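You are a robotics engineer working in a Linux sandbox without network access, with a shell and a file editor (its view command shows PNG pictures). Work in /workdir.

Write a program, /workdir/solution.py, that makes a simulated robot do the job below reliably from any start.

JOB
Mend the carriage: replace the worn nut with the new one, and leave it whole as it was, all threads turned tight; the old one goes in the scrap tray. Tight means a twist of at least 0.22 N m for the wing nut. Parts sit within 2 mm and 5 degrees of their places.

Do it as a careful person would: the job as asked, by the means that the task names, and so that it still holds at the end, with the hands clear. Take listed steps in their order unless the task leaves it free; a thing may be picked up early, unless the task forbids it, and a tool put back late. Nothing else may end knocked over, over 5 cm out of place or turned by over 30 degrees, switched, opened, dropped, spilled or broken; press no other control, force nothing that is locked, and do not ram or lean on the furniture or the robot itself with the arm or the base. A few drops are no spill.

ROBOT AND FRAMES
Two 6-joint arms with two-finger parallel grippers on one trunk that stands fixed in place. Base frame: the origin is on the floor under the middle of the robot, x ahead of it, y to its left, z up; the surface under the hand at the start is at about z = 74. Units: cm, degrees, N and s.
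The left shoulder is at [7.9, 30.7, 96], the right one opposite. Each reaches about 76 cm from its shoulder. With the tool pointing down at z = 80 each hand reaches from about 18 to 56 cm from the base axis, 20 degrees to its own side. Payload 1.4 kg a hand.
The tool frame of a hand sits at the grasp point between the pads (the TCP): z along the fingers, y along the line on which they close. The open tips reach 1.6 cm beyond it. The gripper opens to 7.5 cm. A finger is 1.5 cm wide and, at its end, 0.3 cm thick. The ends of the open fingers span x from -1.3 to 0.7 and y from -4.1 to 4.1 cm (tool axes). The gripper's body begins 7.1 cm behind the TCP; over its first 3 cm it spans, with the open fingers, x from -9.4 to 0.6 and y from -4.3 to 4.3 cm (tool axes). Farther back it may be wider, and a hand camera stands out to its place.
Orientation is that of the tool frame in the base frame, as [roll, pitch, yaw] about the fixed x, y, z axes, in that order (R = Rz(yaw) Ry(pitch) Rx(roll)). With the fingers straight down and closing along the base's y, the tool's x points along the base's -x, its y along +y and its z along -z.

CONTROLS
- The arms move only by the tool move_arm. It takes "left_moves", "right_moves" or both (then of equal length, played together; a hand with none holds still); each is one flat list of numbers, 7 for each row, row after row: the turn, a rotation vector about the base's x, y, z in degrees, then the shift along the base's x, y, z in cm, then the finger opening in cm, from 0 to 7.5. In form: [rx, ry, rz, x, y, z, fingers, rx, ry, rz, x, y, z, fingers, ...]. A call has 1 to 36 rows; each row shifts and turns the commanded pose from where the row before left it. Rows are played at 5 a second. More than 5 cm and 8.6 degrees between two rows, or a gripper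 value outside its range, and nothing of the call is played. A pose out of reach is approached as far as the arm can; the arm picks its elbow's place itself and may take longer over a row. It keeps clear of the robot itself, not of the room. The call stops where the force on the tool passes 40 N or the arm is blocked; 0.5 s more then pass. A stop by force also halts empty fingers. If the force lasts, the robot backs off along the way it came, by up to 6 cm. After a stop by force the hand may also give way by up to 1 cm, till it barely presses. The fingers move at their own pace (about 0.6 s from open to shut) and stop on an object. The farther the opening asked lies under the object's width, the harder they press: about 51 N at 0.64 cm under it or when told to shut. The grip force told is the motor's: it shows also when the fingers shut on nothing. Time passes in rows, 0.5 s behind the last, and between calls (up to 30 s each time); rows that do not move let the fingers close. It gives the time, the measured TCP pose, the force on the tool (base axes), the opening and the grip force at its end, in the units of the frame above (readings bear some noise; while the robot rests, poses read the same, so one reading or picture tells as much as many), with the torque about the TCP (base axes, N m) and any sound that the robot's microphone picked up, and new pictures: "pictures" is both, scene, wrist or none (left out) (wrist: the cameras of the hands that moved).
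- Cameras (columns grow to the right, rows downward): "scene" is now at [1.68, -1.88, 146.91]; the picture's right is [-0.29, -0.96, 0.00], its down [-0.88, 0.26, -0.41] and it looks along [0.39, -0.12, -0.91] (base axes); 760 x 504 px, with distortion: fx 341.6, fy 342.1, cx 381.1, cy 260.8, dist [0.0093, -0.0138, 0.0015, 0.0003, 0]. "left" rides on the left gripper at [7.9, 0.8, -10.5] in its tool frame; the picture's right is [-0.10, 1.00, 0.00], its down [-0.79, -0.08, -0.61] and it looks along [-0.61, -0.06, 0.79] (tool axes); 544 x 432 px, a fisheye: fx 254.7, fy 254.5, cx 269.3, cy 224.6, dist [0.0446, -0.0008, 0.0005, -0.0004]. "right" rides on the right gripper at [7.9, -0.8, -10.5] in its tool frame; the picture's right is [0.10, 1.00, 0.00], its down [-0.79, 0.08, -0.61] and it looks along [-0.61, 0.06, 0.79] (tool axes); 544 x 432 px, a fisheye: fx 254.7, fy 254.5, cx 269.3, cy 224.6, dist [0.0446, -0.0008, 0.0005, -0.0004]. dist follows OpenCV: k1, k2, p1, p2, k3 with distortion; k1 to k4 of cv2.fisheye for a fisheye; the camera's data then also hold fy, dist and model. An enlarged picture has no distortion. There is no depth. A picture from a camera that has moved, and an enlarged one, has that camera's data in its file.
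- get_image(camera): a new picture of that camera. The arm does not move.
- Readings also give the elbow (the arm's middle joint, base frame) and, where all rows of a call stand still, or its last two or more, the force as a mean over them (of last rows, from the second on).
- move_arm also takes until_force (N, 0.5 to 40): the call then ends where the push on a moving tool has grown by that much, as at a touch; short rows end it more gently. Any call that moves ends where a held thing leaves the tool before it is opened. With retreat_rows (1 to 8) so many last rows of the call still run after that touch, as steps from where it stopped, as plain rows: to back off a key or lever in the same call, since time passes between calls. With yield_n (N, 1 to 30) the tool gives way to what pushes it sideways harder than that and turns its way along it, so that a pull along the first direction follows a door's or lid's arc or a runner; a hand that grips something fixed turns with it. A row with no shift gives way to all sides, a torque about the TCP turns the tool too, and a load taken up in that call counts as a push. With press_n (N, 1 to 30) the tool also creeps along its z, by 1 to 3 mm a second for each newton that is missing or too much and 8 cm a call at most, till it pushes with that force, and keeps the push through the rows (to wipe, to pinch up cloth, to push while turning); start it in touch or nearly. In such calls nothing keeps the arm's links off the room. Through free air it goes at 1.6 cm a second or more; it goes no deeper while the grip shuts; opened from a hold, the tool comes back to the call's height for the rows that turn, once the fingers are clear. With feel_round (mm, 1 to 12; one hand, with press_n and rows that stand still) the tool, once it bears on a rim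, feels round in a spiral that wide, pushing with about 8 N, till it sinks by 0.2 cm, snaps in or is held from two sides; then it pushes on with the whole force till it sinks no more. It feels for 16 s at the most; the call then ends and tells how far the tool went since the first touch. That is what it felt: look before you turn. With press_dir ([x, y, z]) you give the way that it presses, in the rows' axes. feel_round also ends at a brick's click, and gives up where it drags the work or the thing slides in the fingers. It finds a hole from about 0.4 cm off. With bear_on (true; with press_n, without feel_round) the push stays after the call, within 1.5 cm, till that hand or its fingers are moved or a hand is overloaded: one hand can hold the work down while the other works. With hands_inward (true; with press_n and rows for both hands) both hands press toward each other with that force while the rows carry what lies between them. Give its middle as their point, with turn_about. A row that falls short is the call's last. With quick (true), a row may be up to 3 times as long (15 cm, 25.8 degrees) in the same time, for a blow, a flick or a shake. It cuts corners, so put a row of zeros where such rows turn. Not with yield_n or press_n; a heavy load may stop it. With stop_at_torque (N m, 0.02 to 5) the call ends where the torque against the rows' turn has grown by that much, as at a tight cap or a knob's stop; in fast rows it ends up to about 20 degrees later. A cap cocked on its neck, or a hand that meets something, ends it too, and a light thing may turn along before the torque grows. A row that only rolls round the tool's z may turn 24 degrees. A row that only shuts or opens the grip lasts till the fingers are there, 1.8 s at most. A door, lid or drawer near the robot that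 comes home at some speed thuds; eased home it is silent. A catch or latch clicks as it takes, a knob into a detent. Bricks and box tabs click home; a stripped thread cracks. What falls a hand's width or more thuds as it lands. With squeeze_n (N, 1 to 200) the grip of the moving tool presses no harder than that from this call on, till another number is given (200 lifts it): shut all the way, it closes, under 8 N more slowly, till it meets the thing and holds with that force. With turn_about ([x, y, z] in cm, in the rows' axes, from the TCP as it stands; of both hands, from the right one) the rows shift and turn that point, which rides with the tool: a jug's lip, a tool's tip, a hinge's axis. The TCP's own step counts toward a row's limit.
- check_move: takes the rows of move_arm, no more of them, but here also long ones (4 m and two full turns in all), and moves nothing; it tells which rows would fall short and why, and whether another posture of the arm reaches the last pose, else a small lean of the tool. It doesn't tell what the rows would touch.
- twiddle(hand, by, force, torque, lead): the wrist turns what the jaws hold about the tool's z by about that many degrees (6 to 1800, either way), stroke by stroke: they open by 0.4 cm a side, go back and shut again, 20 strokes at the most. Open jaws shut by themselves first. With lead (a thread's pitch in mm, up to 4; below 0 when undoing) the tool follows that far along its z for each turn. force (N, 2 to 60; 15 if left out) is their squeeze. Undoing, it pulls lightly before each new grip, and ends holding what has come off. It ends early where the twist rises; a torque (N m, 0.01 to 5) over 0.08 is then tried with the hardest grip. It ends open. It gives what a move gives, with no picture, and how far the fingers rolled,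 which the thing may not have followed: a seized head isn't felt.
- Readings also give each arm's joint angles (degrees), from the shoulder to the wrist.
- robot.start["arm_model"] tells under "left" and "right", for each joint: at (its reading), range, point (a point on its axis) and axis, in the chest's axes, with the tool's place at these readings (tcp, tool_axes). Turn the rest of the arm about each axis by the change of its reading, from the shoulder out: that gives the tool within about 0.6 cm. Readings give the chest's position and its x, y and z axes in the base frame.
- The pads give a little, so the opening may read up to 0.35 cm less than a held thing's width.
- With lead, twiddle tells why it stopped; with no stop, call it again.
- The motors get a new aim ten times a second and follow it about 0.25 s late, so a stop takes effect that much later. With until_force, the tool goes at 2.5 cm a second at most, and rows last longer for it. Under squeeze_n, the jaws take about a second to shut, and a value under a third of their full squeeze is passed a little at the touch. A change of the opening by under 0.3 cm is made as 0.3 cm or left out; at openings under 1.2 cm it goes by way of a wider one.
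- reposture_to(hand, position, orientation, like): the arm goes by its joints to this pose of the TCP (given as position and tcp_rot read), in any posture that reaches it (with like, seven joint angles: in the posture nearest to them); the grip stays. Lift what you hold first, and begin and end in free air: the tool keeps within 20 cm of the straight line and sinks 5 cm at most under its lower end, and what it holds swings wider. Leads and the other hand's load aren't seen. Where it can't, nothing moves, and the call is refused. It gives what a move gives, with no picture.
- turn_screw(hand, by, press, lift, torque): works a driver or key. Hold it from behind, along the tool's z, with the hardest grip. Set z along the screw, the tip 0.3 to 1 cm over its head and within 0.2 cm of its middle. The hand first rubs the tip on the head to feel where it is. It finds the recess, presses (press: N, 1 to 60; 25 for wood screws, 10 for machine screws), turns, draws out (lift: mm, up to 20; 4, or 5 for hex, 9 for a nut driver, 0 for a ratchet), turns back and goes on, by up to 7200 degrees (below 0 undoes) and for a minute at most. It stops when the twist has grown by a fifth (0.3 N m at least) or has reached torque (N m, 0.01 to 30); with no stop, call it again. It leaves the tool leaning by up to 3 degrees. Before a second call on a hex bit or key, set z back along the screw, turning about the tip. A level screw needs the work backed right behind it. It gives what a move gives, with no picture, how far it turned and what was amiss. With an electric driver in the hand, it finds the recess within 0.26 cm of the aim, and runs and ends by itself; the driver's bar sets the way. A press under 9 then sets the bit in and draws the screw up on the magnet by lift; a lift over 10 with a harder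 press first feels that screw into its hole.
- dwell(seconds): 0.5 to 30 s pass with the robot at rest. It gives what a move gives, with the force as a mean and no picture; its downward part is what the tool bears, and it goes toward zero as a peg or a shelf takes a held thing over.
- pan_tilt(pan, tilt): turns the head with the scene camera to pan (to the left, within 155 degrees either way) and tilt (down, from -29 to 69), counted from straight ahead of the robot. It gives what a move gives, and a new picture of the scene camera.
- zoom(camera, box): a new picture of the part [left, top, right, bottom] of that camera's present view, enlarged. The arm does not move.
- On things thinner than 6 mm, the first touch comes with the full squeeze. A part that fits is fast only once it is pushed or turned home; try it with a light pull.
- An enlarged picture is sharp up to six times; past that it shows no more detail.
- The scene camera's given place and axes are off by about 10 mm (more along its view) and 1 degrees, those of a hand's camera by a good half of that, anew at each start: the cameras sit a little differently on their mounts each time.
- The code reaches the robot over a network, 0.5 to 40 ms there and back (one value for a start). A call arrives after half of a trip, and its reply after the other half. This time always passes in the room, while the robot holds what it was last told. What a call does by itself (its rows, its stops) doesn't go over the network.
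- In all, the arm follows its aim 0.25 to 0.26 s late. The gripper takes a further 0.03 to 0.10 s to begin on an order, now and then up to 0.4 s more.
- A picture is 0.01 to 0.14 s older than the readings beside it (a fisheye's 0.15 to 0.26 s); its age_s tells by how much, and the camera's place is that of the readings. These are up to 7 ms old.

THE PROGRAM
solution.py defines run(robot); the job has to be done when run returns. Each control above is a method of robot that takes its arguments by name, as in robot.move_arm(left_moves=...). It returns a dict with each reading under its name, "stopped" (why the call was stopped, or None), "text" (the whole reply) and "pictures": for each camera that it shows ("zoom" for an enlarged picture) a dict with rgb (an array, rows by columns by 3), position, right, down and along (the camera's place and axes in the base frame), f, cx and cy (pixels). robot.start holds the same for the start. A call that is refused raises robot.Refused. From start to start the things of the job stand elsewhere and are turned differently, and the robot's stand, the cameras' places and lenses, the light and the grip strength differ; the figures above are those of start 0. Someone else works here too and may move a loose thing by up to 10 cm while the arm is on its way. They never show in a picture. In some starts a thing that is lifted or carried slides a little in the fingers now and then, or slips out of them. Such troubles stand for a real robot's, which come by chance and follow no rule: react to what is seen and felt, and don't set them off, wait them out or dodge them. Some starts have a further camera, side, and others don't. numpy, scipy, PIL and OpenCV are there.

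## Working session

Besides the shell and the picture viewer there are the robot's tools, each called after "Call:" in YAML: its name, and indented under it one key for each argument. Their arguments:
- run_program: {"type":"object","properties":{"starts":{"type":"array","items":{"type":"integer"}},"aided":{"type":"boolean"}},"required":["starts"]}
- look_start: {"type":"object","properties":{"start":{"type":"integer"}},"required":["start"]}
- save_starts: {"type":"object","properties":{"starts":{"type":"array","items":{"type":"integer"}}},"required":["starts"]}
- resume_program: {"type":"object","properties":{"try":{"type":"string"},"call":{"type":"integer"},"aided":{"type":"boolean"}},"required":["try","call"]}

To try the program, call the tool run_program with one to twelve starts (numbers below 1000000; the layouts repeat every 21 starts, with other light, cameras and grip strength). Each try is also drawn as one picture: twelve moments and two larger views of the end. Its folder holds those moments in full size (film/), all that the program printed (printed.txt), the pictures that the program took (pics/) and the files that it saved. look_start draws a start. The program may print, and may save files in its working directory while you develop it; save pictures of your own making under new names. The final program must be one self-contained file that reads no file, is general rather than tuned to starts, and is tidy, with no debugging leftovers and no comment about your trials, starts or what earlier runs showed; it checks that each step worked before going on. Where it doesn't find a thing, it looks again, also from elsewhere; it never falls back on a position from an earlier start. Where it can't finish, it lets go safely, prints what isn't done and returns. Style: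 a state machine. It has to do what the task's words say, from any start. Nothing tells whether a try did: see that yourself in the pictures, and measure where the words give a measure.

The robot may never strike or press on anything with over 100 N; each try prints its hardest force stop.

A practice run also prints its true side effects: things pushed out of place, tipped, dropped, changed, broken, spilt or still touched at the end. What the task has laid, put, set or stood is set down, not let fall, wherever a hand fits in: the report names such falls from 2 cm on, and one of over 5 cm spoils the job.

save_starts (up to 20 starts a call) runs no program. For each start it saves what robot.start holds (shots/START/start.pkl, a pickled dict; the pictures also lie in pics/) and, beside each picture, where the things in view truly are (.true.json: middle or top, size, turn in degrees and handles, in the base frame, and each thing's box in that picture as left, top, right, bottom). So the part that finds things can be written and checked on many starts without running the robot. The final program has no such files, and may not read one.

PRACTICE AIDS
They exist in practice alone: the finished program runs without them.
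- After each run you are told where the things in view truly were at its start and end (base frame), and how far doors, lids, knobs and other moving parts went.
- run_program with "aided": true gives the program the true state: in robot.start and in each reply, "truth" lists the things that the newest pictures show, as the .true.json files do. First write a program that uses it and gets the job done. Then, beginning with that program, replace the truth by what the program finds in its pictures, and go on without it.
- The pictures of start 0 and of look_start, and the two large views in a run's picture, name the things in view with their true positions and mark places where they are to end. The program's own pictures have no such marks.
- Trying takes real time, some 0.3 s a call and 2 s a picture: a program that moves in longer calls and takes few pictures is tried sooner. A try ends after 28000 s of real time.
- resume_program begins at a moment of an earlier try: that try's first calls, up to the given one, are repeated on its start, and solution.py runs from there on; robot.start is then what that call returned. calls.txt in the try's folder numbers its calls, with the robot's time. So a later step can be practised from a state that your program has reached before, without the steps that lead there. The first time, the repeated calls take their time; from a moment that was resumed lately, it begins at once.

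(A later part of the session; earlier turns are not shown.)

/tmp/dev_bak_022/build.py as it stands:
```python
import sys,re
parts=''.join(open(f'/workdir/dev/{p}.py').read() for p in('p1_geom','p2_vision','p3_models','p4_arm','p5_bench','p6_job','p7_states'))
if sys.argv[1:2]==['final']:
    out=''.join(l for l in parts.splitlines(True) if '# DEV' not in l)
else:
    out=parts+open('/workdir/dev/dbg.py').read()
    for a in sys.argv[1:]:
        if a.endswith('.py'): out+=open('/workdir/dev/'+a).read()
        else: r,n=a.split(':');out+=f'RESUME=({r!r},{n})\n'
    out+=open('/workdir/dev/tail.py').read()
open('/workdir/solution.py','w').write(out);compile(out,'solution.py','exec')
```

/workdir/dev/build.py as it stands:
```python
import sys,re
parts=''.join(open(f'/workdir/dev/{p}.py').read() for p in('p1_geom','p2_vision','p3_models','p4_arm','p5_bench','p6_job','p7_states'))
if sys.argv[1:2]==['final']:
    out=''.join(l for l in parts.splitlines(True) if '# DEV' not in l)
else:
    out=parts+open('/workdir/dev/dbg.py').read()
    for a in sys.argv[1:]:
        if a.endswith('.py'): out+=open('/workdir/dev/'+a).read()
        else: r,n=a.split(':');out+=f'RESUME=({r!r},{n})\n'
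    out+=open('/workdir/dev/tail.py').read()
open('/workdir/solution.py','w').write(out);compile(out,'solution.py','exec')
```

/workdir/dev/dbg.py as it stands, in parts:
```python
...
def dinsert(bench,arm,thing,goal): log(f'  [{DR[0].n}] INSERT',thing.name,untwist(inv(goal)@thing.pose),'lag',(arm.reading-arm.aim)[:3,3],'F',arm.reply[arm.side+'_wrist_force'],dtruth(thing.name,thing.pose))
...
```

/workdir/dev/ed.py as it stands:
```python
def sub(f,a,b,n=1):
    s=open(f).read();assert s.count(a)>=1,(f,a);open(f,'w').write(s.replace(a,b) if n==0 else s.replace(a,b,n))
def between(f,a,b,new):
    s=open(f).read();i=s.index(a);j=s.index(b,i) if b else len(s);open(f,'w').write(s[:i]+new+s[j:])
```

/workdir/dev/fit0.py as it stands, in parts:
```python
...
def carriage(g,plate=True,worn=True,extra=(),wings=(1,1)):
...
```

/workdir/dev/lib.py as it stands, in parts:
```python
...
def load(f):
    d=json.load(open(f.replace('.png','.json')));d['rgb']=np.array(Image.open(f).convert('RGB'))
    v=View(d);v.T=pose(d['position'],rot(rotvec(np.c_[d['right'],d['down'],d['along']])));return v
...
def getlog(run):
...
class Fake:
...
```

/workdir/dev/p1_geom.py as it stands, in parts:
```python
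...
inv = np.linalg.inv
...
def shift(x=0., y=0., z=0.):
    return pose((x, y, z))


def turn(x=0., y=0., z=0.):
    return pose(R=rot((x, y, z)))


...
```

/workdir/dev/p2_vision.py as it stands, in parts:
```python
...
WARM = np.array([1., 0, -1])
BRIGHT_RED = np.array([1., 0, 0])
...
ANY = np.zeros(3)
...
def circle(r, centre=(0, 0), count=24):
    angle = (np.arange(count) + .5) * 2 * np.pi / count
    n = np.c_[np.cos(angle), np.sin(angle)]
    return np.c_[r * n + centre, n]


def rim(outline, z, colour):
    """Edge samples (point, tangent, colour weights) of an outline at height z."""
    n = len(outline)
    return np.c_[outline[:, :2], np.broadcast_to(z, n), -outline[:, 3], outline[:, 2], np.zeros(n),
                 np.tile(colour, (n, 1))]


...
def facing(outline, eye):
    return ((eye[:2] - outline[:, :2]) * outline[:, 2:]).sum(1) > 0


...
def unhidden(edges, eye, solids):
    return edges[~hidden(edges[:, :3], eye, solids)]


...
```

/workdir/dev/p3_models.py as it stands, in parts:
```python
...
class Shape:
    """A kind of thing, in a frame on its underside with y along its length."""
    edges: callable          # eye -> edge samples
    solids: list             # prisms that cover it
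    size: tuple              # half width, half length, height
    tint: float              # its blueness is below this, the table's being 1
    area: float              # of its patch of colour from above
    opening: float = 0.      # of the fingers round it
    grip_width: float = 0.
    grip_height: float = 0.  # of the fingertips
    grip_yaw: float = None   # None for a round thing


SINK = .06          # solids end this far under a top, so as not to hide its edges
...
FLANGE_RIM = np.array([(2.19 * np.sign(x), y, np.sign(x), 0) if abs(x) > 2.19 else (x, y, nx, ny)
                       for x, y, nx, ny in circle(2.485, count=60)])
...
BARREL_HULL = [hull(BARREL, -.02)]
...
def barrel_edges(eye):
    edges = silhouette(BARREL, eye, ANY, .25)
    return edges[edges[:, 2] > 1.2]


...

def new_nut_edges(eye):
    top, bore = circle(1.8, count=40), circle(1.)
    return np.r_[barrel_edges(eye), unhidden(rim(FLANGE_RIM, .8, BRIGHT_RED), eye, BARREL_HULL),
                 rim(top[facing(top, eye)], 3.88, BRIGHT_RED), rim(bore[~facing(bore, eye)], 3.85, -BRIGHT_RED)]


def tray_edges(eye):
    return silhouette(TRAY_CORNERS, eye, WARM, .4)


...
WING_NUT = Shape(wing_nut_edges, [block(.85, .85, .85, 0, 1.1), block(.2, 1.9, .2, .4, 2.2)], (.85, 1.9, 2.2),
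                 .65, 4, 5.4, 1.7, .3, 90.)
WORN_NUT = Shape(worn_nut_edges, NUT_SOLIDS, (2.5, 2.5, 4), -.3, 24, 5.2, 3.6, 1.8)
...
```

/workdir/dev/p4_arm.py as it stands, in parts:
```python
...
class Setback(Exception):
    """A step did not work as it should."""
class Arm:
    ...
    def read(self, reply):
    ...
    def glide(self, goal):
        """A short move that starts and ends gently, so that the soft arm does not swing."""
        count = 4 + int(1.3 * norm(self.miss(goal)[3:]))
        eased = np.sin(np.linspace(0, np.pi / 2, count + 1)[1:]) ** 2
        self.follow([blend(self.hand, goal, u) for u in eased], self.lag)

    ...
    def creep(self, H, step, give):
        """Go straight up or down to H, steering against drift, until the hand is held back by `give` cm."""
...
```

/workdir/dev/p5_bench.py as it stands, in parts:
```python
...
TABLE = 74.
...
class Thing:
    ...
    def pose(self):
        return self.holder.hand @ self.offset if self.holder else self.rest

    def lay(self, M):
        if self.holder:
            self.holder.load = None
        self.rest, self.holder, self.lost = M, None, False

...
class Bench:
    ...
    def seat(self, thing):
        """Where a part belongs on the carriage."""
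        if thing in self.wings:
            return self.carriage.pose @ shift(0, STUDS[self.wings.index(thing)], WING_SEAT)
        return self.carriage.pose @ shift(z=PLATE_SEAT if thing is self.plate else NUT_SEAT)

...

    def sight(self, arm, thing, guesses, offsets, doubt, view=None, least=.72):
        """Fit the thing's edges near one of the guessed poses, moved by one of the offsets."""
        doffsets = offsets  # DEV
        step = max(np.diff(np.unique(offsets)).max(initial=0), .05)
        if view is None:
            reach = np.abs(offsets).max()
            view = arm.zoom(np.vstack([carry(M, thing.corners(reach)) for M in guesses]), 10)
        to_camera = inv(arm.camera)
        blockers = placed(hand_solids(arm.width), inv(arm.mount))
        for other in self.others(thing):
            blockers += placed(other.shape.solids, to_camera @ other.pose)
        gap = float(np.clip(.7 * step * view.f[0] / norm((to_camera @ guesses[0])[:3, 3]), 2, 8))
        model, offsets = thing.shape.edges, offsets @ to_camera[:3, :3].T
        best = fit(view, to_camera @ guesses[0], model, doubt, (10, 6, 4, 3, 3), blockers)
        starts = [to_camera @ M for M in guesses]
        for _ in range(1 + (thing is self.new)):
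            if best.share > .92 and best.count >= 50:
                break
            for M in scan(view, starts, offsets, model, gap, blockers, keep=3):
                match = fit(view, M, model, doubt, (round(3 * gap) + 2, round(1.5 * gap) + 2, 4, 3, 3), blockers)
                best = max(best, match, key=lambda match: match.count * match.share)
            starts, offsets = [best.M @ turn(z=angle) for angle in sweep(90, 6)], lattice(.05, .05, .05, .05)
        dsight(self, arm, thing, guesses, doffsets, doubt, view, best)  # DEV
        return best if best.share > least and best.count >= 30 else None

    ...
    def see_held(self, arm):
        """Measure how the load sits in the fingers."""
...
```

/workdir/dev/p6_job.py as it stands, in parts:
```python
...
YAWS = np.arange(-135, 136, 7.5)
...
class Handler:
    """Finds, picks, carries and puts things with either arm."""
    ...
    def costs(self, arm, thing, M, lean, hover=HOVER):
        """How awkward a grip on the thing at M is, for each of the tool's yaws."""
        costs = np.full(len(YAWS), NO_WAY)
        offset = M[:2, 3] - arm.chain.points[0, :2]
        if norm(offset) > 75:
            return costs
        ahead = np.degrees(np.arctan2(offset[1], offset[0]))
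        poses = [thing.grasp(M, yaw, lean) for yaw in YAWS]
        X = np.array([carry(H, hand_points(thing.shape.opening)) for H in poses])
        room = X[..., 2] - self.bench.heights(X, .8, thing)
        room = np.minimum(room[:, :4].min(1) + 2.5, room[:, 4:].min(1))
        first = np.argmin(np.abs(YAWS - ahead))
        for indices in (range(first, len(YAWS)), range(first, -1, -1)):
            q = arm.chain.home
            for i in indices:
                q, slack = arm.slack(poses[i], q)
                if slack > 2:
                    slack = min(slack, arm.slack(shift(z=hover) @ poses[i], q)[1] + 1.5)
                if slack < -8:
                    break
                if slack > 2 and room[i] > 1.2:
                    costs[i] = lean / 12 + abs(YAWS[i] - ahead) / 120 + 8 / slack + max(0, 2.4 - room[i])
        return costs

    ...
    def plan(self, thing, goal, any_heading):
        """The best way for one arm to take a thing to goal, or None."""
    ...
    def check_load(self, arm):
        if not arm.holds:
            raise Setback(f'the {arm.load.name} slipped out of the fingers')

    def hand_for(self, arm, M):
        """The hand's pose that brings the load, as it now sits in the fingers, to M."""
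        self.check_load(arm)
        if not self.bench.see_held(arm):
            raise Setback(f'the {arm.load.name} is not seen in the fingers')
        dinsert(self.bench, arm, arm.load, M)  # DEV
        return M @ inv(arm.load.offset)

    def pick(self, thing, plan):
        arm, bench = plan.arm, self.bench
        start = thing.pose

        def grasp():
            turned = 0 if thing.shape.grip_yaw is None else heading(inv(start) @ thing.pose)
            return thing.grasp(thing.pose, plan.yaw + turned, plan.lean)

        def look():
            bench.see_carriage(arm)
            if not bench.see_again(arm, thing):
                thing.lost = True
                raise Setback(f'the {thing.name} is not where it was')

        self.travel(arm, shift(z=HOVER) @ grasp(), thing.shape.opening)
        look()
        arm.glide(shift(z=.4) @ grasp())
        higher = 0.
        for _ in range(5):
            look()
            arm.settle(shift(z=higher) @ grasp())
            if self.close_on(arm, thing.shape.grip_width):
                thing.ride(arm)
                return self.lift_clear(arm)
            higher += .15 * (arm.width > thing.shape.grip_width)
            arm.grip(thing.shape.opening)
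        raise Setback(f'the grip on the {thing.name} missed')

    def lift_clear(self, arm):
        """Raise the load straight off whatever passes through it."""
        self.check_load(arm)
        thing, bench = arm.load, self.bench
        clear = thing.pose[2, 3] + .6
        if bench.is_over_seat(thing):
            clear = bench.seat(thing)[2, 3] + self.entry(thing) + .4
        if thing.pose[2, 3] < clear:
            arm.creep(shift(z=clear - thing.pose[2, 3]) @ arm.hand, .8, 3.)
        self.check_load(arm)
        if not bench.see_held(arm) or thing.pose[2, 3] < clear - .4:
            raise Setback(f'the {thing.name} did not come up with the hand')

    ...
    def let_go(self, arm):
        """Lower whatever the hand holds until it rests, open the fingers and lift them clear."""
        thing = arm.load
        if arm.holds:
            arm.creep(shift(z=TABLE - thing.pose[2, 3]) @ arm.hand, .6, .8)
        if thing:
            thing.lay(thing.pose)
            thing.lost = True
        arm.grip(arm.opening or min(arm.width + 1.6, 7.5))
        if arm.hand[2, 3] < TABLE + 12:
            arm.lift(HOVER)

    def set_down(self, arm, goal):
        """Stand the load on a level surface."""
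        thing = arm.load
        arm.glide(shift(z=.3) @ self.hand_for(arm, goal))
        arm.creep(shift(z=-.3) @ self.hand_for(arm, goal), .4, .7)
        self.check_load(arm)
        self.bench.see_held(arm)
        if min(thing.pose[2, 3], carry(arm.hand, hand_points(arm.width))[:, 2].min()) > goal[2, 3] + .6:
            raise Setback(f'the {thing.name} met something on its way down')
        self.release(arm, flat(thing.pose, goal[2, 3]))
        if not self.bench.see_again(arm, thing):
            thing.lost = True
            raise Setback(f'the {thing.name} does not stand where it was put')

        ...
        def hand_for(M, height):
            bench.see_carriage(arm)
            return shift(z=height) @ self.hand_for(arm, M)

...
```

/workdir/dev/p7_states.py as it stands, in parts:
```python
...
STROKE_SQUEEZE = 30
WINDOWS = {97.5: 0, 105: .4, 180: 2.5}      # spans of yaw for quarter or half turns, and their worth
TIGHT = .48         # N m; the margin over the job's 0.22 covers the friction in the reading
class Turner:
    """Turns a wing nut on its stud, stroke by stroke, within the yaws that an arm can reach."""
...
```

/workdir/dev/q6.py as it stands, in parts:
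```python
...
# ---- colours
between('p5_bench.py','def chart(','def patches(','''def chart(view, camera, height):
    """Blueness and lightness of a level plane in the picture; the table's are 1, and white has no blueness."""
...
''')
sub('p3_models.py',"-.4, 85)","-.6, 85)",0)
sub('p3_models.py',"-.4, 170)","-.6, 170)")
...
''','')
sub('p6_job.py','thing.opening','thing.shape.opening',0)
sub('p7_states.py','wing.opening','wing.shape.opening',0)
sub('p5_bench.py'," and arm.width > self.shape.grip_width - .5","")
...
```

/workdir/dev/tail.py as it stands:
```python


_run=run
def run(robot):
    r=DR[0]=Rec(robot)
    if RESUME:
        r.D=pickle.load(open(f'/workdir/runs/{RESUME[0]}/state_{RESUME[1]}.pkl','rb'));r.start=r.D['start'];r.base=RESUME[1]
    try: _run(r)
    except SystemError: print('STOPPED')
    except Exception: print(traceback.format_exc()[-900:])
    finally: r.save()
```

```bash
cd /workdir/dev && cat > t19.py <<'E'
from lib import *
print=_print
log=getlog('031_start106')
h=Handler(Fake(log));b=h.bench
for cx,cy in [(48.5,-8),(48.5,-3),(48.5,2),(48.5,12),(53.5,7),(53.5,12),(53.5,17)]:
    b.carriage.lay(pose((cx,cy,74))@turn(z=-90))
    for p in (b.plate,b.worn,*b.wings): p.lay(b.seat(p))
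    for w in b.wings:
        out=[]
        for arm,lean in product(h.arms,(12,18,24,30,36,42)):
            c=h.costs(arm,w,b.seat(w),lean,hover=1.8);ok=c<10
            if ok.any():
                i=np.flatnonzero(ok);runs=np.split(i,np.flatnonzero(np.diff(i)>1)+1);r=max(runs,key=len)
                if len(r)>10: out.append(f'{arm.side[0]}{lean}:{YAWS[r[0]]:.0f}..{YAWS[r[-1]]:.0f}({YAWS[r[-1]]-YAWS[r[0]]:.0f})')
        print((cx,cy),round(b.seat(w)[1,3],1),' '.join(out))
E
python3 t19.py; grep -h WINDOW ../runs/031_*/detail.txt | sort | uniq -c
```

```text
      4 WINDOW left 18 -105.0 75.0
      6 WINDOW left 18 -112.5 67.5
      2 WINDOW left 18 -120.0 60.0
      4 WINDOW left 18 -90.0 15.0
      5 WINDOW left 18 -97.5 82.5
      2 WINDOW right 18 -15.0 90.0
      1 WINDOW right 18 -52.5 127.5
      1 WINDOW right 18 -60.0 120.0
      4 WINDOW right 18 -67.5 112.5
      2 WINDOW right 30 -15.0 82.5Traceback (most recent call last):
  File "/workdir/dev/t19.py", line 2, in <module>
    print=_print
          ^^^^^^
NameError: name '_print' is not defined. Did you mean: 'print'?
```

```bash
cd /workdir/dev && sed -i '/^print=_print/d' t19.py && python3 t19.py
```

```text
(48.5, -8) -8.0 l18:-128..30(158) l24:-128..30(158) l30:-105..38(142) l36:-105..30(135) l42:-105..30(135) r12:-38..38(75) r18:-75..135(210) r24:-75..135(210) r30:-75..105(180) r36:-68..105(172) r42:-60..105(165)
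(48.5, -8) -8.0 r18:-38..82(120) r24:-45..98(142) r30:-52..52(105) r36:-45..45(90) r42:-45..45(90)
(48.5, -3) -3.0 l12:-38..38(75) l18:-135..68(202) l24:-135..68(202) l30:-105..60(165) l36:-105..52(158) l42:-105..45(150) r12:-38..38(75) r18:-75..135(210) r24:-68..135(202) r30:-68..105(172) r36:-60..105(165) r42:-60..105(165)
(48.5, -3) -3.0 r24:-22..75(98) r30:-30..52(82) r36:-38..45(82) r42:-38..45(82)
(48.5, 2) 2.0 l12:-38..38(75) l18:-135..75(210) l24:-135..68(202) l30:-105..68(172) l36:-105..60(165) l42:-105..60(165) r12:-38..38(75) r18:-68..135(202) r24:-68..135(202) r30:-60..105(165) r36:-52..105(158) r42:-52..105(158)
(48.5, 2) 2.0 l24:-75..15(90) l30:-52..30(82) l36:-45..30(75) l42:-45..38(82)
(48.5, 12) 12.0 l12:-38..38(75) l18:-135..82(218) l24:-135..82(218) l30:-105..75(180) l36:-105..75(180) l42:-105..68(172) r24:-8..105(112) r30:-15..105(120) r36:-15..105(120) r42:-22..105(128)
(48.5, 12) 12.0 l12:-98..60(158) l18:-105..60(165) l24:-105..60(165) l30:-52..52(105) l36:-45..45(90) l42:-45..45(90)
(53.5, 7) 7.0 l12:-38..38(75) l18:-135..82(218) l24:-135..75(210) l30:-105..75(180) l36:-105..68(172) l42:-105..68(172) r24:-15..98(112) r30:-22..105(128) r36:-22..105(128) r42:-30..105(135)
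(53.5, 7) 7.0 l36:-45..30(75) l42:-45..30(75)
(53.5, 12) 12.0 l12:-38..38(75) l18:-135..82(218) l24:-128..82(210) l30:-105..82(188) l36:-105..75(180) l42:-105..75(180) r30:8..82(75) r36:-8..98(105) r42:-8..105(112)
(53.5, 12) 12.0 l24:-52..22(75) l30:-52..38(90) l36:-45..45(90) l42:-45..45(90)
(53.5, 17) 17.0 l12:-38..38(75) l18:-128..90(218) l24:-128..90(218) l30:-105..82(188) l36:-105..82(188) l42:-105..75(180) r42:8..90(82)
(53.5, 17) 17.0 l24:-68..38(105) l30:-52..45(98) l36:-45..45(90) l42:-45..45(90)
```

```bash
cd /workdir/dev && sed -i 's/@turn(z=-90))/)/' t19.py && python3 t19.py
```

```text
(48.5, -8) -14.4 r12:-90..15(105) r18:-90..128(218) r24:-90..128(218) r30:-15..120(135) r36:-15..120(135) r42:-15..112(128)
(48.5, -8) -1.6 l18:-105..30(135) l24:-112..38(150) l30:-112..15(128) l36:-112..15(128) l42:-112..15(128) r12:-15..135(150) r18:-68..135(202) r24:-60..128(188) r30:38..120(82) r36:45..120(75) r42:45..120(75)
(48.5, -3) -9.4 r12:-90..15(105) r18:-82..135(218) r24:-82..135(218) r30:-15..128(142) r36:-15..128(142) r42:-15..120(135)
(48.5, -3) 3.4 l12:-15..82(98) l18:-135..75(210) l24:-135..68(202) l30:-128..15(142) l36:-120..15(135) l42:-120..15(135) r18:-15..90(105) r24:-30..105(135)
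(48.5, 2) -4.4 l18:-75..0(75) l24:-98..22(120) r12:-82..15(98) r18:-75..135(210) r24:-75..135(210) r30:-15..128(142) r36:-15..120(135) r42:-15..120(135)
(48.5, 2) 8.4 l12:-15..82(98) l18:-135..82(218) l24:-135..82(218) l30:-128..15(142) l36:-128..15(142) l42:-120..15(135)
(48.5, 12) 5.6 l12:-135..15(150) l18:-135..82(218) l24:-135..75(210) l30:-128..-38(90) l36:-120..-45(75) l42:-120..-45(75) r24:-15..90(105) r30:-15..105(120) r36:-15..105(120) r42:-15..105(120)
(48.5, 12) 18.4 l12:-15..98(112) l18:-128..98(225) l24:-120..90(210) l30:-120..15(135) l36:-112..15(128) l42:-112..15(128)
(53.5, 7) 0.6 l24:-82..15(98) r24:-8..75(82) r30:-15..90(105) r36:-15..98(112) r42:-15..98(112)
(53.5, 7) 13.4 l12:-15..90(105) l18:-128..90(218) l24:-120..82(202) l30:-112..15(128) l36:-105..15(120) l42:-105..15(120)
(53.5, 12) 5.6 l18:-90..38(128) l24:-98..45(142) r36:-8..82(90) r42:-15..90(105)
(53.5, 12) 18.4 l12:-15..98(112) l18:-120..98(218) l24:-120..90(210) l30:-112..15(128) l36:-105..15(120) l42:-105..15(120)
(53.5, 17) 10.6 l12:-135..15(150) l18:-120..75(195) l24:-112..68(180) l30:-15..68(82) l36:-15..60(75) l42:-15..60(75) r42:0..82(82)
(53.5, 17) 23.4 l12:-15..105(120) l18:-120..105(225) l24:-112..98(210) l30:-112..15(128) l36:-105..15(120) l42:-98..15(112)
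```

```bash
cd /workdir/dev && cat > q7.py <<'E'
exec(open('ed.py').read())
between('p3_models.py','def new_nut_edges','def tray_edges','''def new_nut_edges(eye):
    top, bore, near = circle(1.8, count=40), circle(1.), facing(FLANGE_RIM, eye)
    flange = np.r_[rim(FLANGE_RIM[near], .8, BRIGHT_RED), rim(FLANGE_RIM[~near], .8, WARM)]
    return np.r_[barrel_edges(eye), unhidden(flange, eye, BARREL_HULL),
                 rim(top[facing(top, eye)], 3.88, ANY), rim(bore[~facing(bore, eye)], 3.85, ANY)]


''')
sub('p3_models.py','''    grip_yaw: float = None   # None for a round thing
''','''    grip_yaw: float = None   # None for a round thing
    least: float = .72       # share of its edges that a match must have
''')
sub('p3_models.py','.65, 4, 5.4, 1.7, .3, 90.)','.65, 4, 5.4, 1.7, .3, 90., .6)')
sub('p5_bench.py','view=None, least=.72):','view=None, least=None):')
sub('p5_bench.py','best.share > least and','best.share > (least or thing.shape.least) and')
sub('p6_job.py','8 / slack','14 / slack')
between('p6_job.py','    def hand_for(self, arm, M)','    def pick(','''    def hand_for(self, arm, M, exact=True):
        """The hand's pose that brings the load, as it now sits in the fingers, to M."""
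        self.check_load(arm)
        if not self.bench.see_held(arm) and exact:
            raise Setback(f'the {arm.load.name} is not seen in the fingers')
        dinsert(self.bench, arm, arm.load, M)  # DEV
        return M @ inv(arm.load.offset)

''')
sub('p6_job.py','''        if not bench.see_held(arm) or thing.pose[2, 3] < clear - .4:''','''        bench.see_held(arm)
        if thing.pose[2, 3] < clear - .4:''')
sub('p6_job.py','''        if arm.holds:
            arm.creep(shift(z=TABLE''','''        if thing and arm.width > .2:
            arm.creep(shift(z=TABLE''')
sub('p6_job.py','''        arm.glide(shift(z=.3) @ self.hand_for(arm, goal))
        arm.creep(shift(z=-.3) @ self.hand_for(arm, goal), .4, .7)''','''        arm.glide(shift(z=.3) @ self.hand_for(arm, goal, exact=False))
        arm.creep(shift(z=-.3) @ self.hand_for(arm, goal, exact=False), .4, .7)''')
sub('p7_states.py','WINDOWS = {97.5: 0, 105: .4, 180: 2.5}      #','WINDOWS = {97.5: 0, 112.5: 3, 120: 3.4, 180: 5}     #')
E
python3 q7.py && cat > t20.py <<'E'
from lib import *
log=getlog('031_start106')
h=Handler(Fake(log));b=h.bench
def dwindow(w): print('   WINDOW',w.arm.side,w.lean,w.low,w.high)
for cx,cy in [(48.5,-8),(48.5,-3),(48.5,2),(48.5,12),(53.5,7),(53.5,12),(53.5,17)]:
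    b.carriage.lay(pose((cx,cy,74)));print(cx,cy)
    for p in (b.plate,b.worn,*b.wings): p.lay(b.seat(p))
    for w in b.wings: Turner(h,w)
    for p in (b.plate,b.worn,*b.wings): p.lost=True
    for place in ((35,15),(45,30),(60,30)):
        b.new.lay(pose((*place,74))@turn(z=20));p=h.plan(b.new,b.seat(b.new),False);print('   new',place,p and (round(p.cost,1),p.arm.side,p.lean,round(p.yaw)))
    b.new.lost=True
E
python3 t20.py
```

```text
48.5 -8
   new (35, 15) (np.float64(4.0), 'right', 18, 52)
   new (45, 30) (np.float64(6.2), 'left', 30, -22)
   new (60, 30) (np.float64(6.3), 'left', 30, -22)
48.5 -3
   new (35, 15) (np.float64(4.1), 'right', 18, 52)
   new (45, 30) (np.float64(4.9), 'left', 24, -15)
   new (60, 30) (np.float64(5.0), 'left', 24, -8)
48.5 2
   new (35, 15) (np.float64(3.9), 'left', 18, -22)
   new (45, 30) (np.float64(3.8), 'left', 18, -8)
   new (60, 30) (np.float64(4.2), 'left', 18, 0)
48.5 12
   new (35, 15) (np.float64(2.9), 'left', 12, -8)
   new (45, 30) (np.float64(2.7), 'left', 12, 0)
   new (60, 30) (np.float64(4.0), 'left', 18, 0)
53.5 7
   new (35, 15) (np.float64(5.0), 'left', 24, -15)
   new (45, 30) (np.float64(4.8), 'left', 24, 0)
   new (60, 30) (np.float64(4.9), 'left', 24, 0)
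53.5 12
   new (35, 15) (np.float64(4.0), 'left', 18, -8)
   new (45, 30) (np.float64(3.7), 'left', 18, 0)
   new (60, 30) (np.float64(4.1), 'left', 18, 0)
53.5 17
   new (35, 15) (np.float64(3.4), 'left', 12, -38)
   new (45, 30) (np.float64(3.6), 'left', 12, -38)
   new (60, 30) (np.float64(4.1), 'left', 18, 0)
```

```bash
cd /workdir/dev && tail -14 detail.txt; cat x2.py; cat s.sh; sed -n 1,40p t4.py; cat t12.py
```

```text
WINDOW right 18 -67.5 112.5
WINDOW right 18 -52.5 127.5
WINDOW right 18 -67.5 112.5
WINDOW left 18 -120.0 60.0
WINDOW right 18 -60.0 120.0
WINDOW left 18 -120.0 60.0
WINDOW left 18 -120.0 60.0
WINDOW left 18 -105.0 75.0
WINDOW right 36 -15.0 97.5
WINDOW left 18 -112.5 67.5
WINDOW left 24 -90.0 30.0
WINDOW left 18 -105.0 75.0
WINDOW left 18 -112.5 67.5
WINDOW left 18 -97.5 82.5
MAXSET[0]=4
#!/bin/bash
# s.sh RUN from to : detail lines between call numbers
awk -v a=$2 -v b=$3 '{if(match($0,/\[[0-9]+\]/)){n=substr($0,RSTART+1,RLENGTH-2)+0} if(n>=a&&n<=b)print}' ../runs/$1/detail.txt | grep -v "^ *File\|^    [a-z]*[_.(= ].*(\|Traceback\|^ *[~^]\|^$\|run_path" | cut -c1-${4:-170}
# t4.py RUN:n[:k] ...  redo sightings offline with the current code and show overlays
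exec(open('lib.py').read())
import sys
LOGS={}
def rebuild(run,n,k=-1):
    if run not in LOGS: LOGS[run]=(getlog(run),pickle.load(open(f'/workdir/runs/{run}/sights.pkl','rb')))
    log,S=LOGS[run];s=[s for s in S if s['n']==n][k]
    a=Arm(Fake(log),s['side']);a.hand,a.mount,a.width=s['hand'],s['mount'],s['width']
    b=Bench();setshape(b,s['bare'])
    for t,p in zip(b.things,s['poses']):
        if p is not None: t.lay(p)
    t=b.things[s['thing']]
    if s['held']: t.holder,t.offset,a.load=a,inv(a.hand)@t.rest,t
    v=View(pic(log[n][2]['pictures']['zoom']));a.zoom=lambda *x:v
    return b,a,t,s,v,log
LAST=[None]
def dsight(bench,arm,thing,guesses,offsets,doubt,view,best): LAST[0]=best
def label(im,text): cv2.putText(im,text,(5,20),0,.6,(255,255,0),2);return im
if __name__=='__main__':
    ims=[]
    for arg in sys.argv[1:]:
        run,*n=arg.split(':');b,a,t,s,v,log=rebuild(run,*map(int,n))
        b.sight(a,t,s['guesses'],s['offsets'],s['doubt'],v);m=LAST[0]
        ims.append(label(overlay(m) if hasattr(m,'debug') else v.rgb.astype(np.uint8),f'{arg} {m and m.count} {m and m.share:.2f}'))
    sheet(ims,3)
# t12.py RUN:n ... carriage overlays (first sighting of that call)
exec(open('t4.py').read().split("if __name__")[0])
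ims=[]
for arg in sys.argv[1:]:
    run,*n=arg.split(':');b,a,t,s,v,log=rebuild(run,int(n[0]),int(n[1]) if n[1:] else 0)
    b.sight(a,t,s['guesses'],s['offsets'],s['doubt'],v)
    m=LAST[0];print(arg,t.name,m.count,round(m.share,2),dp(a.camera@m.M))
    ims.append(label(overlay(m) if hasattr(m,'debug') else v.rgb.astype(np.uint8),f'{arg} {m and m.count} {m and m.share:.2f}'))
sheet(ims,3)
```

```bash
cd /workdir/dev && python3 build.py x2.py
```

```text
(no output)
```

Call:
run_program:
  starts: [204,206,198,200,190,192,194,203,189,191,193,195]
  aided: true

```text
start 204: the program ran to its end; ended at 1576 s after 1247 calls; force stops 0; side effects: none; picture: runs/032_start204/film.png
truly, at the start (base frame, cm): new nut middle [39.9, 21.7, 76.0], turned 148.0 degrees; keeper plate middle [53.5, 7.0, 78.4], turned -90.0 degrees; wing nut middle [53.5, 13.4, 79.9], turned -90.0 degrees; wing nut middle [53.5, 0.6, 79.9], turned -90.0 degrees; worn nut middle [53.5, 7.0, 79.2], turned -90.0 degrees; scrap tray top [56.0, -29.0, 74.4], turned -93.0 degrees; scrap tray middle [56.0, -29.0, 75.4], turned -93.0 degrees
truly, at the end (base frame, cm): new nut middle [53.5, 7.0, 79.2], turned 90.0 degrees; keeper plate middle [53.4, 7.0, 78.4], turned 90.0 degrees; wing nut middle [53.5, 13.4, 79.9], turned -41.0 degrees; wing nut middle [53.5, 0.6, 79.9], turned 11.0 degrees; worn nut middle [57.0, -29.1, 76.4], turned -132.0 degrees; scrap tray top [56.0, -29.0, 74.4], turned -93.0 degrees; scrap tray middle [56.0, -29.0, 75.4], turned -93.0 degrees
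seat_new_nut: the left arm was stopped: stopped in row 9 (left hand): the held thing left the tool; the commanded pose is now the measured one
  at call 508
recover: the new nut slipped out of the fingers
seat_new_nut: the left arm was stopped: stopped in row 10 (left hand): the held thing left the tool; the commanded pose is now the measured one
  at call 534
recover: the new nut slipped out of the fingers
put_on_plate: the wing nut has been moved
  at call 610

start 206: the program ran to its end; ended at 1510 s after 1158 calls; force stops 0; side effects: none; picture: runs/032_start206/film.png
truly, at the start (base frame, cm): new nut middle [53.1, 32.8, 76.0], turned 135.0 degrees; keeper plate middle [53.5, 12.0, 78.4], turned -90.0 degrees; wing nut middle [53.5, 18.4, 79.9], turned -90.0 degrees; wing nut middle [53.5, 5.6, 79.9], turned -90.0 degrees; worn nut middle [53.5, 12.0, 79.2], turned -90.0 degrees; scrap tray top [56.0, -24.0, 74.4], turned -93.0 degrees; scrap tray middle [56.0, -24.0, 75.4], turned -93.0 degrees
truly, at the end (base frame, cm): new nut middle [53.5, 12.0, 79.2], turned 90.0 degrees; keeper plate middle [53.5, 12.0, 78.4], turned -90.0 degrees; wing nut middle [53.5, 18.4, 79.9], turned -50.0 degrees; wing nut middle [53.5, 5.6, 79.9], turned -65.0 degrees; worn nut middle [56.4, -24.0, 76.4], turned -140.0 degrees; scrap tray top [56.0, -24.0, 74.4], turned -93.0 degrees; scrap tray middle [56.0, -24.0, 75.4], turned -93.0 degrees

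start 198: the program ran to its end; ended at 1294 s after 948 calls; force stops 1, the hardest at 40 N; side effects: none; picture: runs/032_start198/film.png
truly, at the start (base frame, cm): new nut middle [40.8, 19.6, 76.0], turned 40.0 degrees; keeper plate middle [53.5, 17.0, 78.4], turned -90.0 degrees; wing nut middle [53.5, 23.4, 79.9], turned -90.0 degrees; wing nut middle [53.5, 10.6, 79.9], turned -90.0 degrees; worn nut middle [53.5, 17.0, 79.2], turned -90.0 degrees; scrap tray top [56.0, -19.0, 74.4], turned -93.0 degrees; scrap tray middle [56.0, -19.0, 75.4], turned -93.0 degrees
truly, at the end (base frame, cm): new nut middle [53.5, 17.0, 79.2], turned 90.0 degrees; keeper plate middle [53.4, 17.0, 78.4], turned -90.0 degrees; wing nut middle [53.5, 23.4, 79.9], turned -45.0 degrees; wing nut middle [53.5, 10.6, 79.9], turned -61.0 degrees; worn nut middle [56.4, -18.9, 76.4], turned -122.0 degrees; scrap tray top [56.0, -19.0, 74.4], turned -93.0 degrees; scrap tray middle [56.0, -19.0, 75.4], turned -93.0 degrees
take_off_plate: the left arm was stopped: stopped in row 1 (left hand): the force on the tool passed its limit at 40 N (the readings are from after the stop); the commanded pose is now the measured one
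  at call 358

start 200: the program ran to its end; ended at 1556 s after 1170 calls; force stops 0; side effects: none; picture: runs/032_start200/film.png
truly, at the start (base frame, cm): new nut middle [34.2, 20.6, 76.0], turned 153.0 degrees; keeper plate middle [53.5, 17.0, 78.4], turned -90.0 degrees; wing nut middle [53.5, 23.4, 79.9], turned -90.0 degrees; wing nut middle [53.5, 10.6, 79.9], turned -90.0 degrees; worn nut middle [53.5, 17.0, 79.2], turned -90.0 degrees; scrap tray top [56.0, -19.0, 74.4], turned -93.0 degrees; scrap tray middle [56.0, -19.0, 75.4], turned -93.0 degrees
truly, at the end (base frame, cm): new nut middle [53.5, 17.0, 79.2], turned 89.0 degrees; keeper plate middle [53.5, 17.1, 78.4], turned -89.0 degrees; wing nut middle [53.5, 23.4, 79.9], turned -36.0 degrees; wing nut middle [53.5, 10.6, 79.9], turned -53.0 degrees; worn nut middle [56.4, -19.0, 76.4], turned -137.0 degrees; scrap tray top [56.0, -19.0, 74.4], turned -93.0 degrees; scrap tray middle [56.0, -19.0, 75.4], turned -93.0 degrees

start 190: the program ran to its end; ended at 1518 s after 1166 calls; force stops 0; side effects: none; picture: runs/032_start190/film.png
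truly, at the start (base frame, cm): new nut middle [50.1, 30.9, 76.0], turned -16.0 degrees; keeper plate middle [48.5, -8.0, 78.4], turned -90.0 degrees; wing nut middle [48.5, -1.6, 79.9], turned -90.0 degrees; wing nut middle [48.5, -14.4, 79.9], turned -90.0 degrees; worn nut middle [48.5, -8.0, 79.2], turned -90.0 degrees; scrap tray top [51.0, -44.0, 74.4], turned -93.0 degrees
truly, at the end (base frame, cm): new nut middle [48.5, -8.1, 79.2], turned -90.0 degrees; keeper plate middle [48.5, -8.0, 78.4], turned -90.0 degrees; wing nut middle [48.5, -1.6, 79.9], turned -176.0 degrees; wing nut middle [48.5, -14.4, 79.9], turned 160.0 degrees; worn nut middle [51.4, -44.0, 76.4], turned -136.0 degrees; scrap tray top [51.0, -44.0, 74.4], turned -93.0 degrees; scrap tray middle [51.0, -44.0, 75.4], turned -93.0 degrees

start 192: the program ran to its end; ended at 1328 s after 923 calls; force stops 0; side effects: none; picture: runs/032_start192/film.png
truly, at the start (base frame, cm): new nut middle [52.7, 20.8, 76.0], turned -151.0 degrees; keeper plate middle [48.5, -3.0, 78.4], turned -90.0 degrees; wing nut middle [48.5, 3.4, 79.9], turned -90.0 degrees; wing nut middle [48.5, -9.4, 79.9], turned -90.0 degrees; worn nut middle [48.5, -3.0, 79.2], turned -90.0 degrees; scrap tray top [51.0, -39.0, 74.4], turned -93.0 degrees; scrap tray middle [51.0, -39.0, 75.4], turned -93.0 degrees
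truly, at the end (base frame, cm): new nut middle [48.5, -3.0, 79.2], turned -90.0 degrees; keeper plate middle [48.5, -2.9, 78.4], turned -90.0 degrees; wing nut middle [48.5, 3.4, 79.9], turned -44.0 degrees; wing nut middle [48.5, -9.4, 79.9], turned 164.0 degrees; worn nut middle [51.5, -39.1, 76.4], turned -122.0 degrees; scrap tray top [51.0, -39.0, 74.4], turned -93.0 degrees; scrap tray middle [51.0, -39.0, 75.4], turned -93.0 degrees

start 194: the program ran to its end; ended at 1310 s after 926 calls; force stops 1, the hardest at 40 N; side effects: none; picture: runs/032_start194/film.png
truly, at the start (base frame, cm): new nut middle [51.8, 33.1, 76.0], turned -32.0 degrees; keeper plate middle [48.5, 2.0, 78.4], turned -90.0 degrees; wing nut middle [48.5, 8.4, 79.9], turned -90.0 degrees; wing nut middle [48.5, -4.4, 79.9], turned -90.0 degrees; worn nut middle [48.5, 2.0, 79.2], turned -90.0 degrees; scrap tray top [51.0, -34.0, 74.4], turned -93.0 degrees; scrap tray middle [51.0, -34.0, 75.4], turned -93.0 degrees
truly, at the end (base frame, cm): new nut middle [48.5, 2.0, 79.2], turned -90.0 degrees; keeper plate middle [48.5, 2.0, 78.4], turned -90.0 degrees; wing nut middle [48.5, 8.4, 79.9], turned -44.0 degrees; wing nut middle [48.5, -4.4, 79.9], turned 168.0 degrees; worn nut middle [51.6, -34.1, 76.4], turned -127.0 degrees; scrap tray top [51.0, -34.0, 74.4], turned -93.0 degrees; scrap tray middle [51.0, -34.0, 75.4], turned -93.0 degrees
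take_off_wing_nuts: the left arm was stopped: stopped in row 1 (left hand): the force on the tool passed its limit at 40 N (the readings are from after the stop); the commanded pose is now the measured one
  at call 302

start 203: the program ran to its end; ended at 1271 s after 897 calls; force stops 0; side effects: none; picture: runs/032_start203/film.png
truly, at the start (base frame, cm): new nut middle [47.1, 25.3, 76.0], turned -157.0 degrees; keeper plate middle [48.5, 2.0, 78.4], turned -90.0 degrees; wing nut middle [48.5, 8.4, 79.9], turned -90.0 degrees; wing nut middle [48.5, -4.4, 79.9], turned -90.0 degrees; worn nut middle [48.5, 2.0, 79.2], turned -90.0 degrees; scrap tray top [51.0, -34.0, 74.4], turned -93.0 degrees; scrap tray middle [51.0, -34.0, 75.4], turned -93.0 degrees
truly, at the end (base frame, cm): new nut middle [48.5, 2.0, 79.2], turned -90.0 degrees; keeper plate middle [48.5, 2.0, 78.4], turned -90.0 degrees; wing nut middle [48.5, 8.4, 79.9], turned -50.0 degrees; wing nut middle [48.5, -4.4, 79.9], turned 158.0 degrees; worn nut middle [51.6, -34.2, 76.4], turned -128.0 degrees; scrap tray top [51.0, -34.0, 74.4], turned -93.0 degrees; scrap tray middle [51.0, -34.0, 75.4], turned -93.0 degrees

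start 189: the program ran to its end; ended at 1282 s after 947 calls; force stops 0; side effects: none; picture: runs/032_start189/film.png
truly, at the start (base frame, cm): new nut middle [62.6, -0.2, 76.0], turned -75.0 degrees; keeper plate middle [48.5, -8.0, 78.4], turned -90.0 degrees; wing nut middle [48.5, -1.6, 79.9], turned -90.0 degrees; wing nut middle [48.5, -14.4, 79.9], turned -90.0 degrees; worn nut middle [48.5, -8.0, 79.2], turned -90.0 degrees; scrap tray top [51.0, -44.0, 74.4], turned -93.0 degrees; scrap tray middle [51.0, -44.0, 75.4], turned -93.0 degrees
truly, at the end (base frame, cm): new nut middle [48.5, -8.0, 79.2], turned -89.0 degrees; keeper plate middle [48.6, -8.0, 78.4], turned -90.0 degrees; wing nut middle [48.5, -1.6, 79.9], turned -169.0 degrees; wing nut middle [48.5, -14.4, 79.9], turned 163.0 degrees; worn nut middle [51.3, -44.2, 76.4], turned -130.0 degrees; scrap tray top [51.0, -44.0, 74.4], turned -93.0 degrees; scrap tray middle [51.0, -44.0, 75.4], turned -93.0 degrees
take_off_plate: the right arm was stopped: stopped in row 3 (right hand): the held thing left the tool; the commanded pose is now the measured one
  at call 325
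recover: the keeper plate slipped out of the fingers
   regrip 797 0.29 [-0.12  0.08 -0.78]

start 191: the program ran to its end; ended at 1233 s after 870 calls; force stops 0; side effects: none; picture: runs/032_start191/film.png
truly, at the start (base frame, cm): new nut middle [63.4, 18.3, 76.0], turned -161.0 degrees; keeper plate middle [48.5, -3.0, 78.4], turned -90.0 degrees; wing nut middle [48.5, 3.4, 79.9], turned -90.0 degrees; wing nut middle [48.5, -9.4, 79.9], turned -90.0 degrees; worn nut middle [48.5, -3.0, 79.2], turned -90.0 degrees; scrap tray top [51.0, -39.0, 74.4], turned -93.0 degrees; scrap tray middle [51.0, -39.0, 75.4], turned -93.0 degrees
truly, at the end (base frame, cm): new nut middle [48.5, -3.1, 79.2], turned 91.0 degrees; keeper plate middle [48.6, -3.0, 78.4], turned -90.0 degrees; wing nut middle [48.5, 3.4, 79.9], turned -53.0 degrees; wing nut middle [48.5, -9.4, 79.9], turned 160.0 degrees; worn nut middle [51.3, -39.1, 76.4], turned -128.0 degrees; scrap tray top [51.0, -39.0, 74.4], turned -93.0 degrees; scrap tray middle [51.0, -39.0, 75.4], turned -93.0 degrees

start 193: the program ran to its end; ended at 1269 s after 917 calls; force stops 0; side effects: none; picture: runs/032_start193/film.png
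truly, at the start (base frame, cm): new nut middle [34.4, 23.9, 76.0], turned -9.0 degrees; keeper plate middle [48.5, 12.0, 78.4], turned -90.0 degrees; wing nut middle [48.5, 18.4, 79.9], turned -90.0 degrees; wing nut middle [48.5, 5.6, 79.9], turned -90.0 degrees; worn nut middle [48.5, 12.0, 79.2], turned -90.0 degrees; scrap tray top [51.0, -24.0, 74.4], turned -93.0 degrees; scrap tray middle [51.0, -24.0, 75.4], turned -93.0 degrees
truly, at the end (base frame, cm): new nut middle [48.5, 12.0, 79.2], turned -90.0 degrees; keeper plate middle [48.4, 12.0, 78.4], turned -90.0 degrees; wing nut middle [48.5, 18.4, 79.9], turned -53.0 degrees; wing nut middle [48.5, 5.6, 79.9], turned -54.0 degrees; worn nut middle [51.9, -24.0, 76.4], turned -121.0 degrees; scrap tray top [51.0, -24.0, 74.4], turned -93.0 degrees; scrap tray middle [51.0, -24.0, 75.4], turned -93.0 degrees; leaflet middle [70.8, 26.0, 87.3], turned -89.0 degrees

start 195: the program ran to its end; ended at 52 s after 55 calls; force stops 0; side effects: none; picture: runs/032_start195/film.png
truly, at the start (base frame, cm): new nut middle [61.5, 14.6, 76.0], turned -122.0 degrees; keeper plate middle [48.5, 12.0, 78.4], turned -90.0 degrees; wing nut middle [48.5, 18.4, 79.9], turned -90.0 degrees; wing nut middle [48.5, 5.6, 79.9], turned -90.0 degrees; worn nut middle [48.5, 12.0, 79.2], turned -90.0 degrees; scrap tray top [51.0, -24.0, 74.4], turned -93.0 degrees; scrap tray middle [51.0, -24.0, 75.4], turned -93.0 degrees
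truly, at the end (base frame, cm): new nut middle [61.5, 14.6, 76.0], turned -122.0 degrees; keeper plate middle [48.5, 12.0, 78.4], turned -90.0 degrees; wing nut middle [48.5, 18.4, 79.9], turned -90.0 degrees; wing nut middle [48.5, 5.6, 79.9], turned -90.0 degrees; worn nut middle [48.5, 12.0, 79.2], turned -90.0 degrees; scrap tray top [51.0, -24.0, 74.4], turned -93.0 degrees; scrap tray middle [51.0, -24.0, 75.4], turned -93.0 degrees
take_off_wing_nuts: a wing nut is out of reach
  at call 52
take_off_wing_nuts: a wing nut is out of reach
  at call 53
take_off_wing_nuts: a wing nut is out of reach
  at call 54
take_off_wing_nuts: a wing nut is out of reach
  at call 55
STOPPED
```

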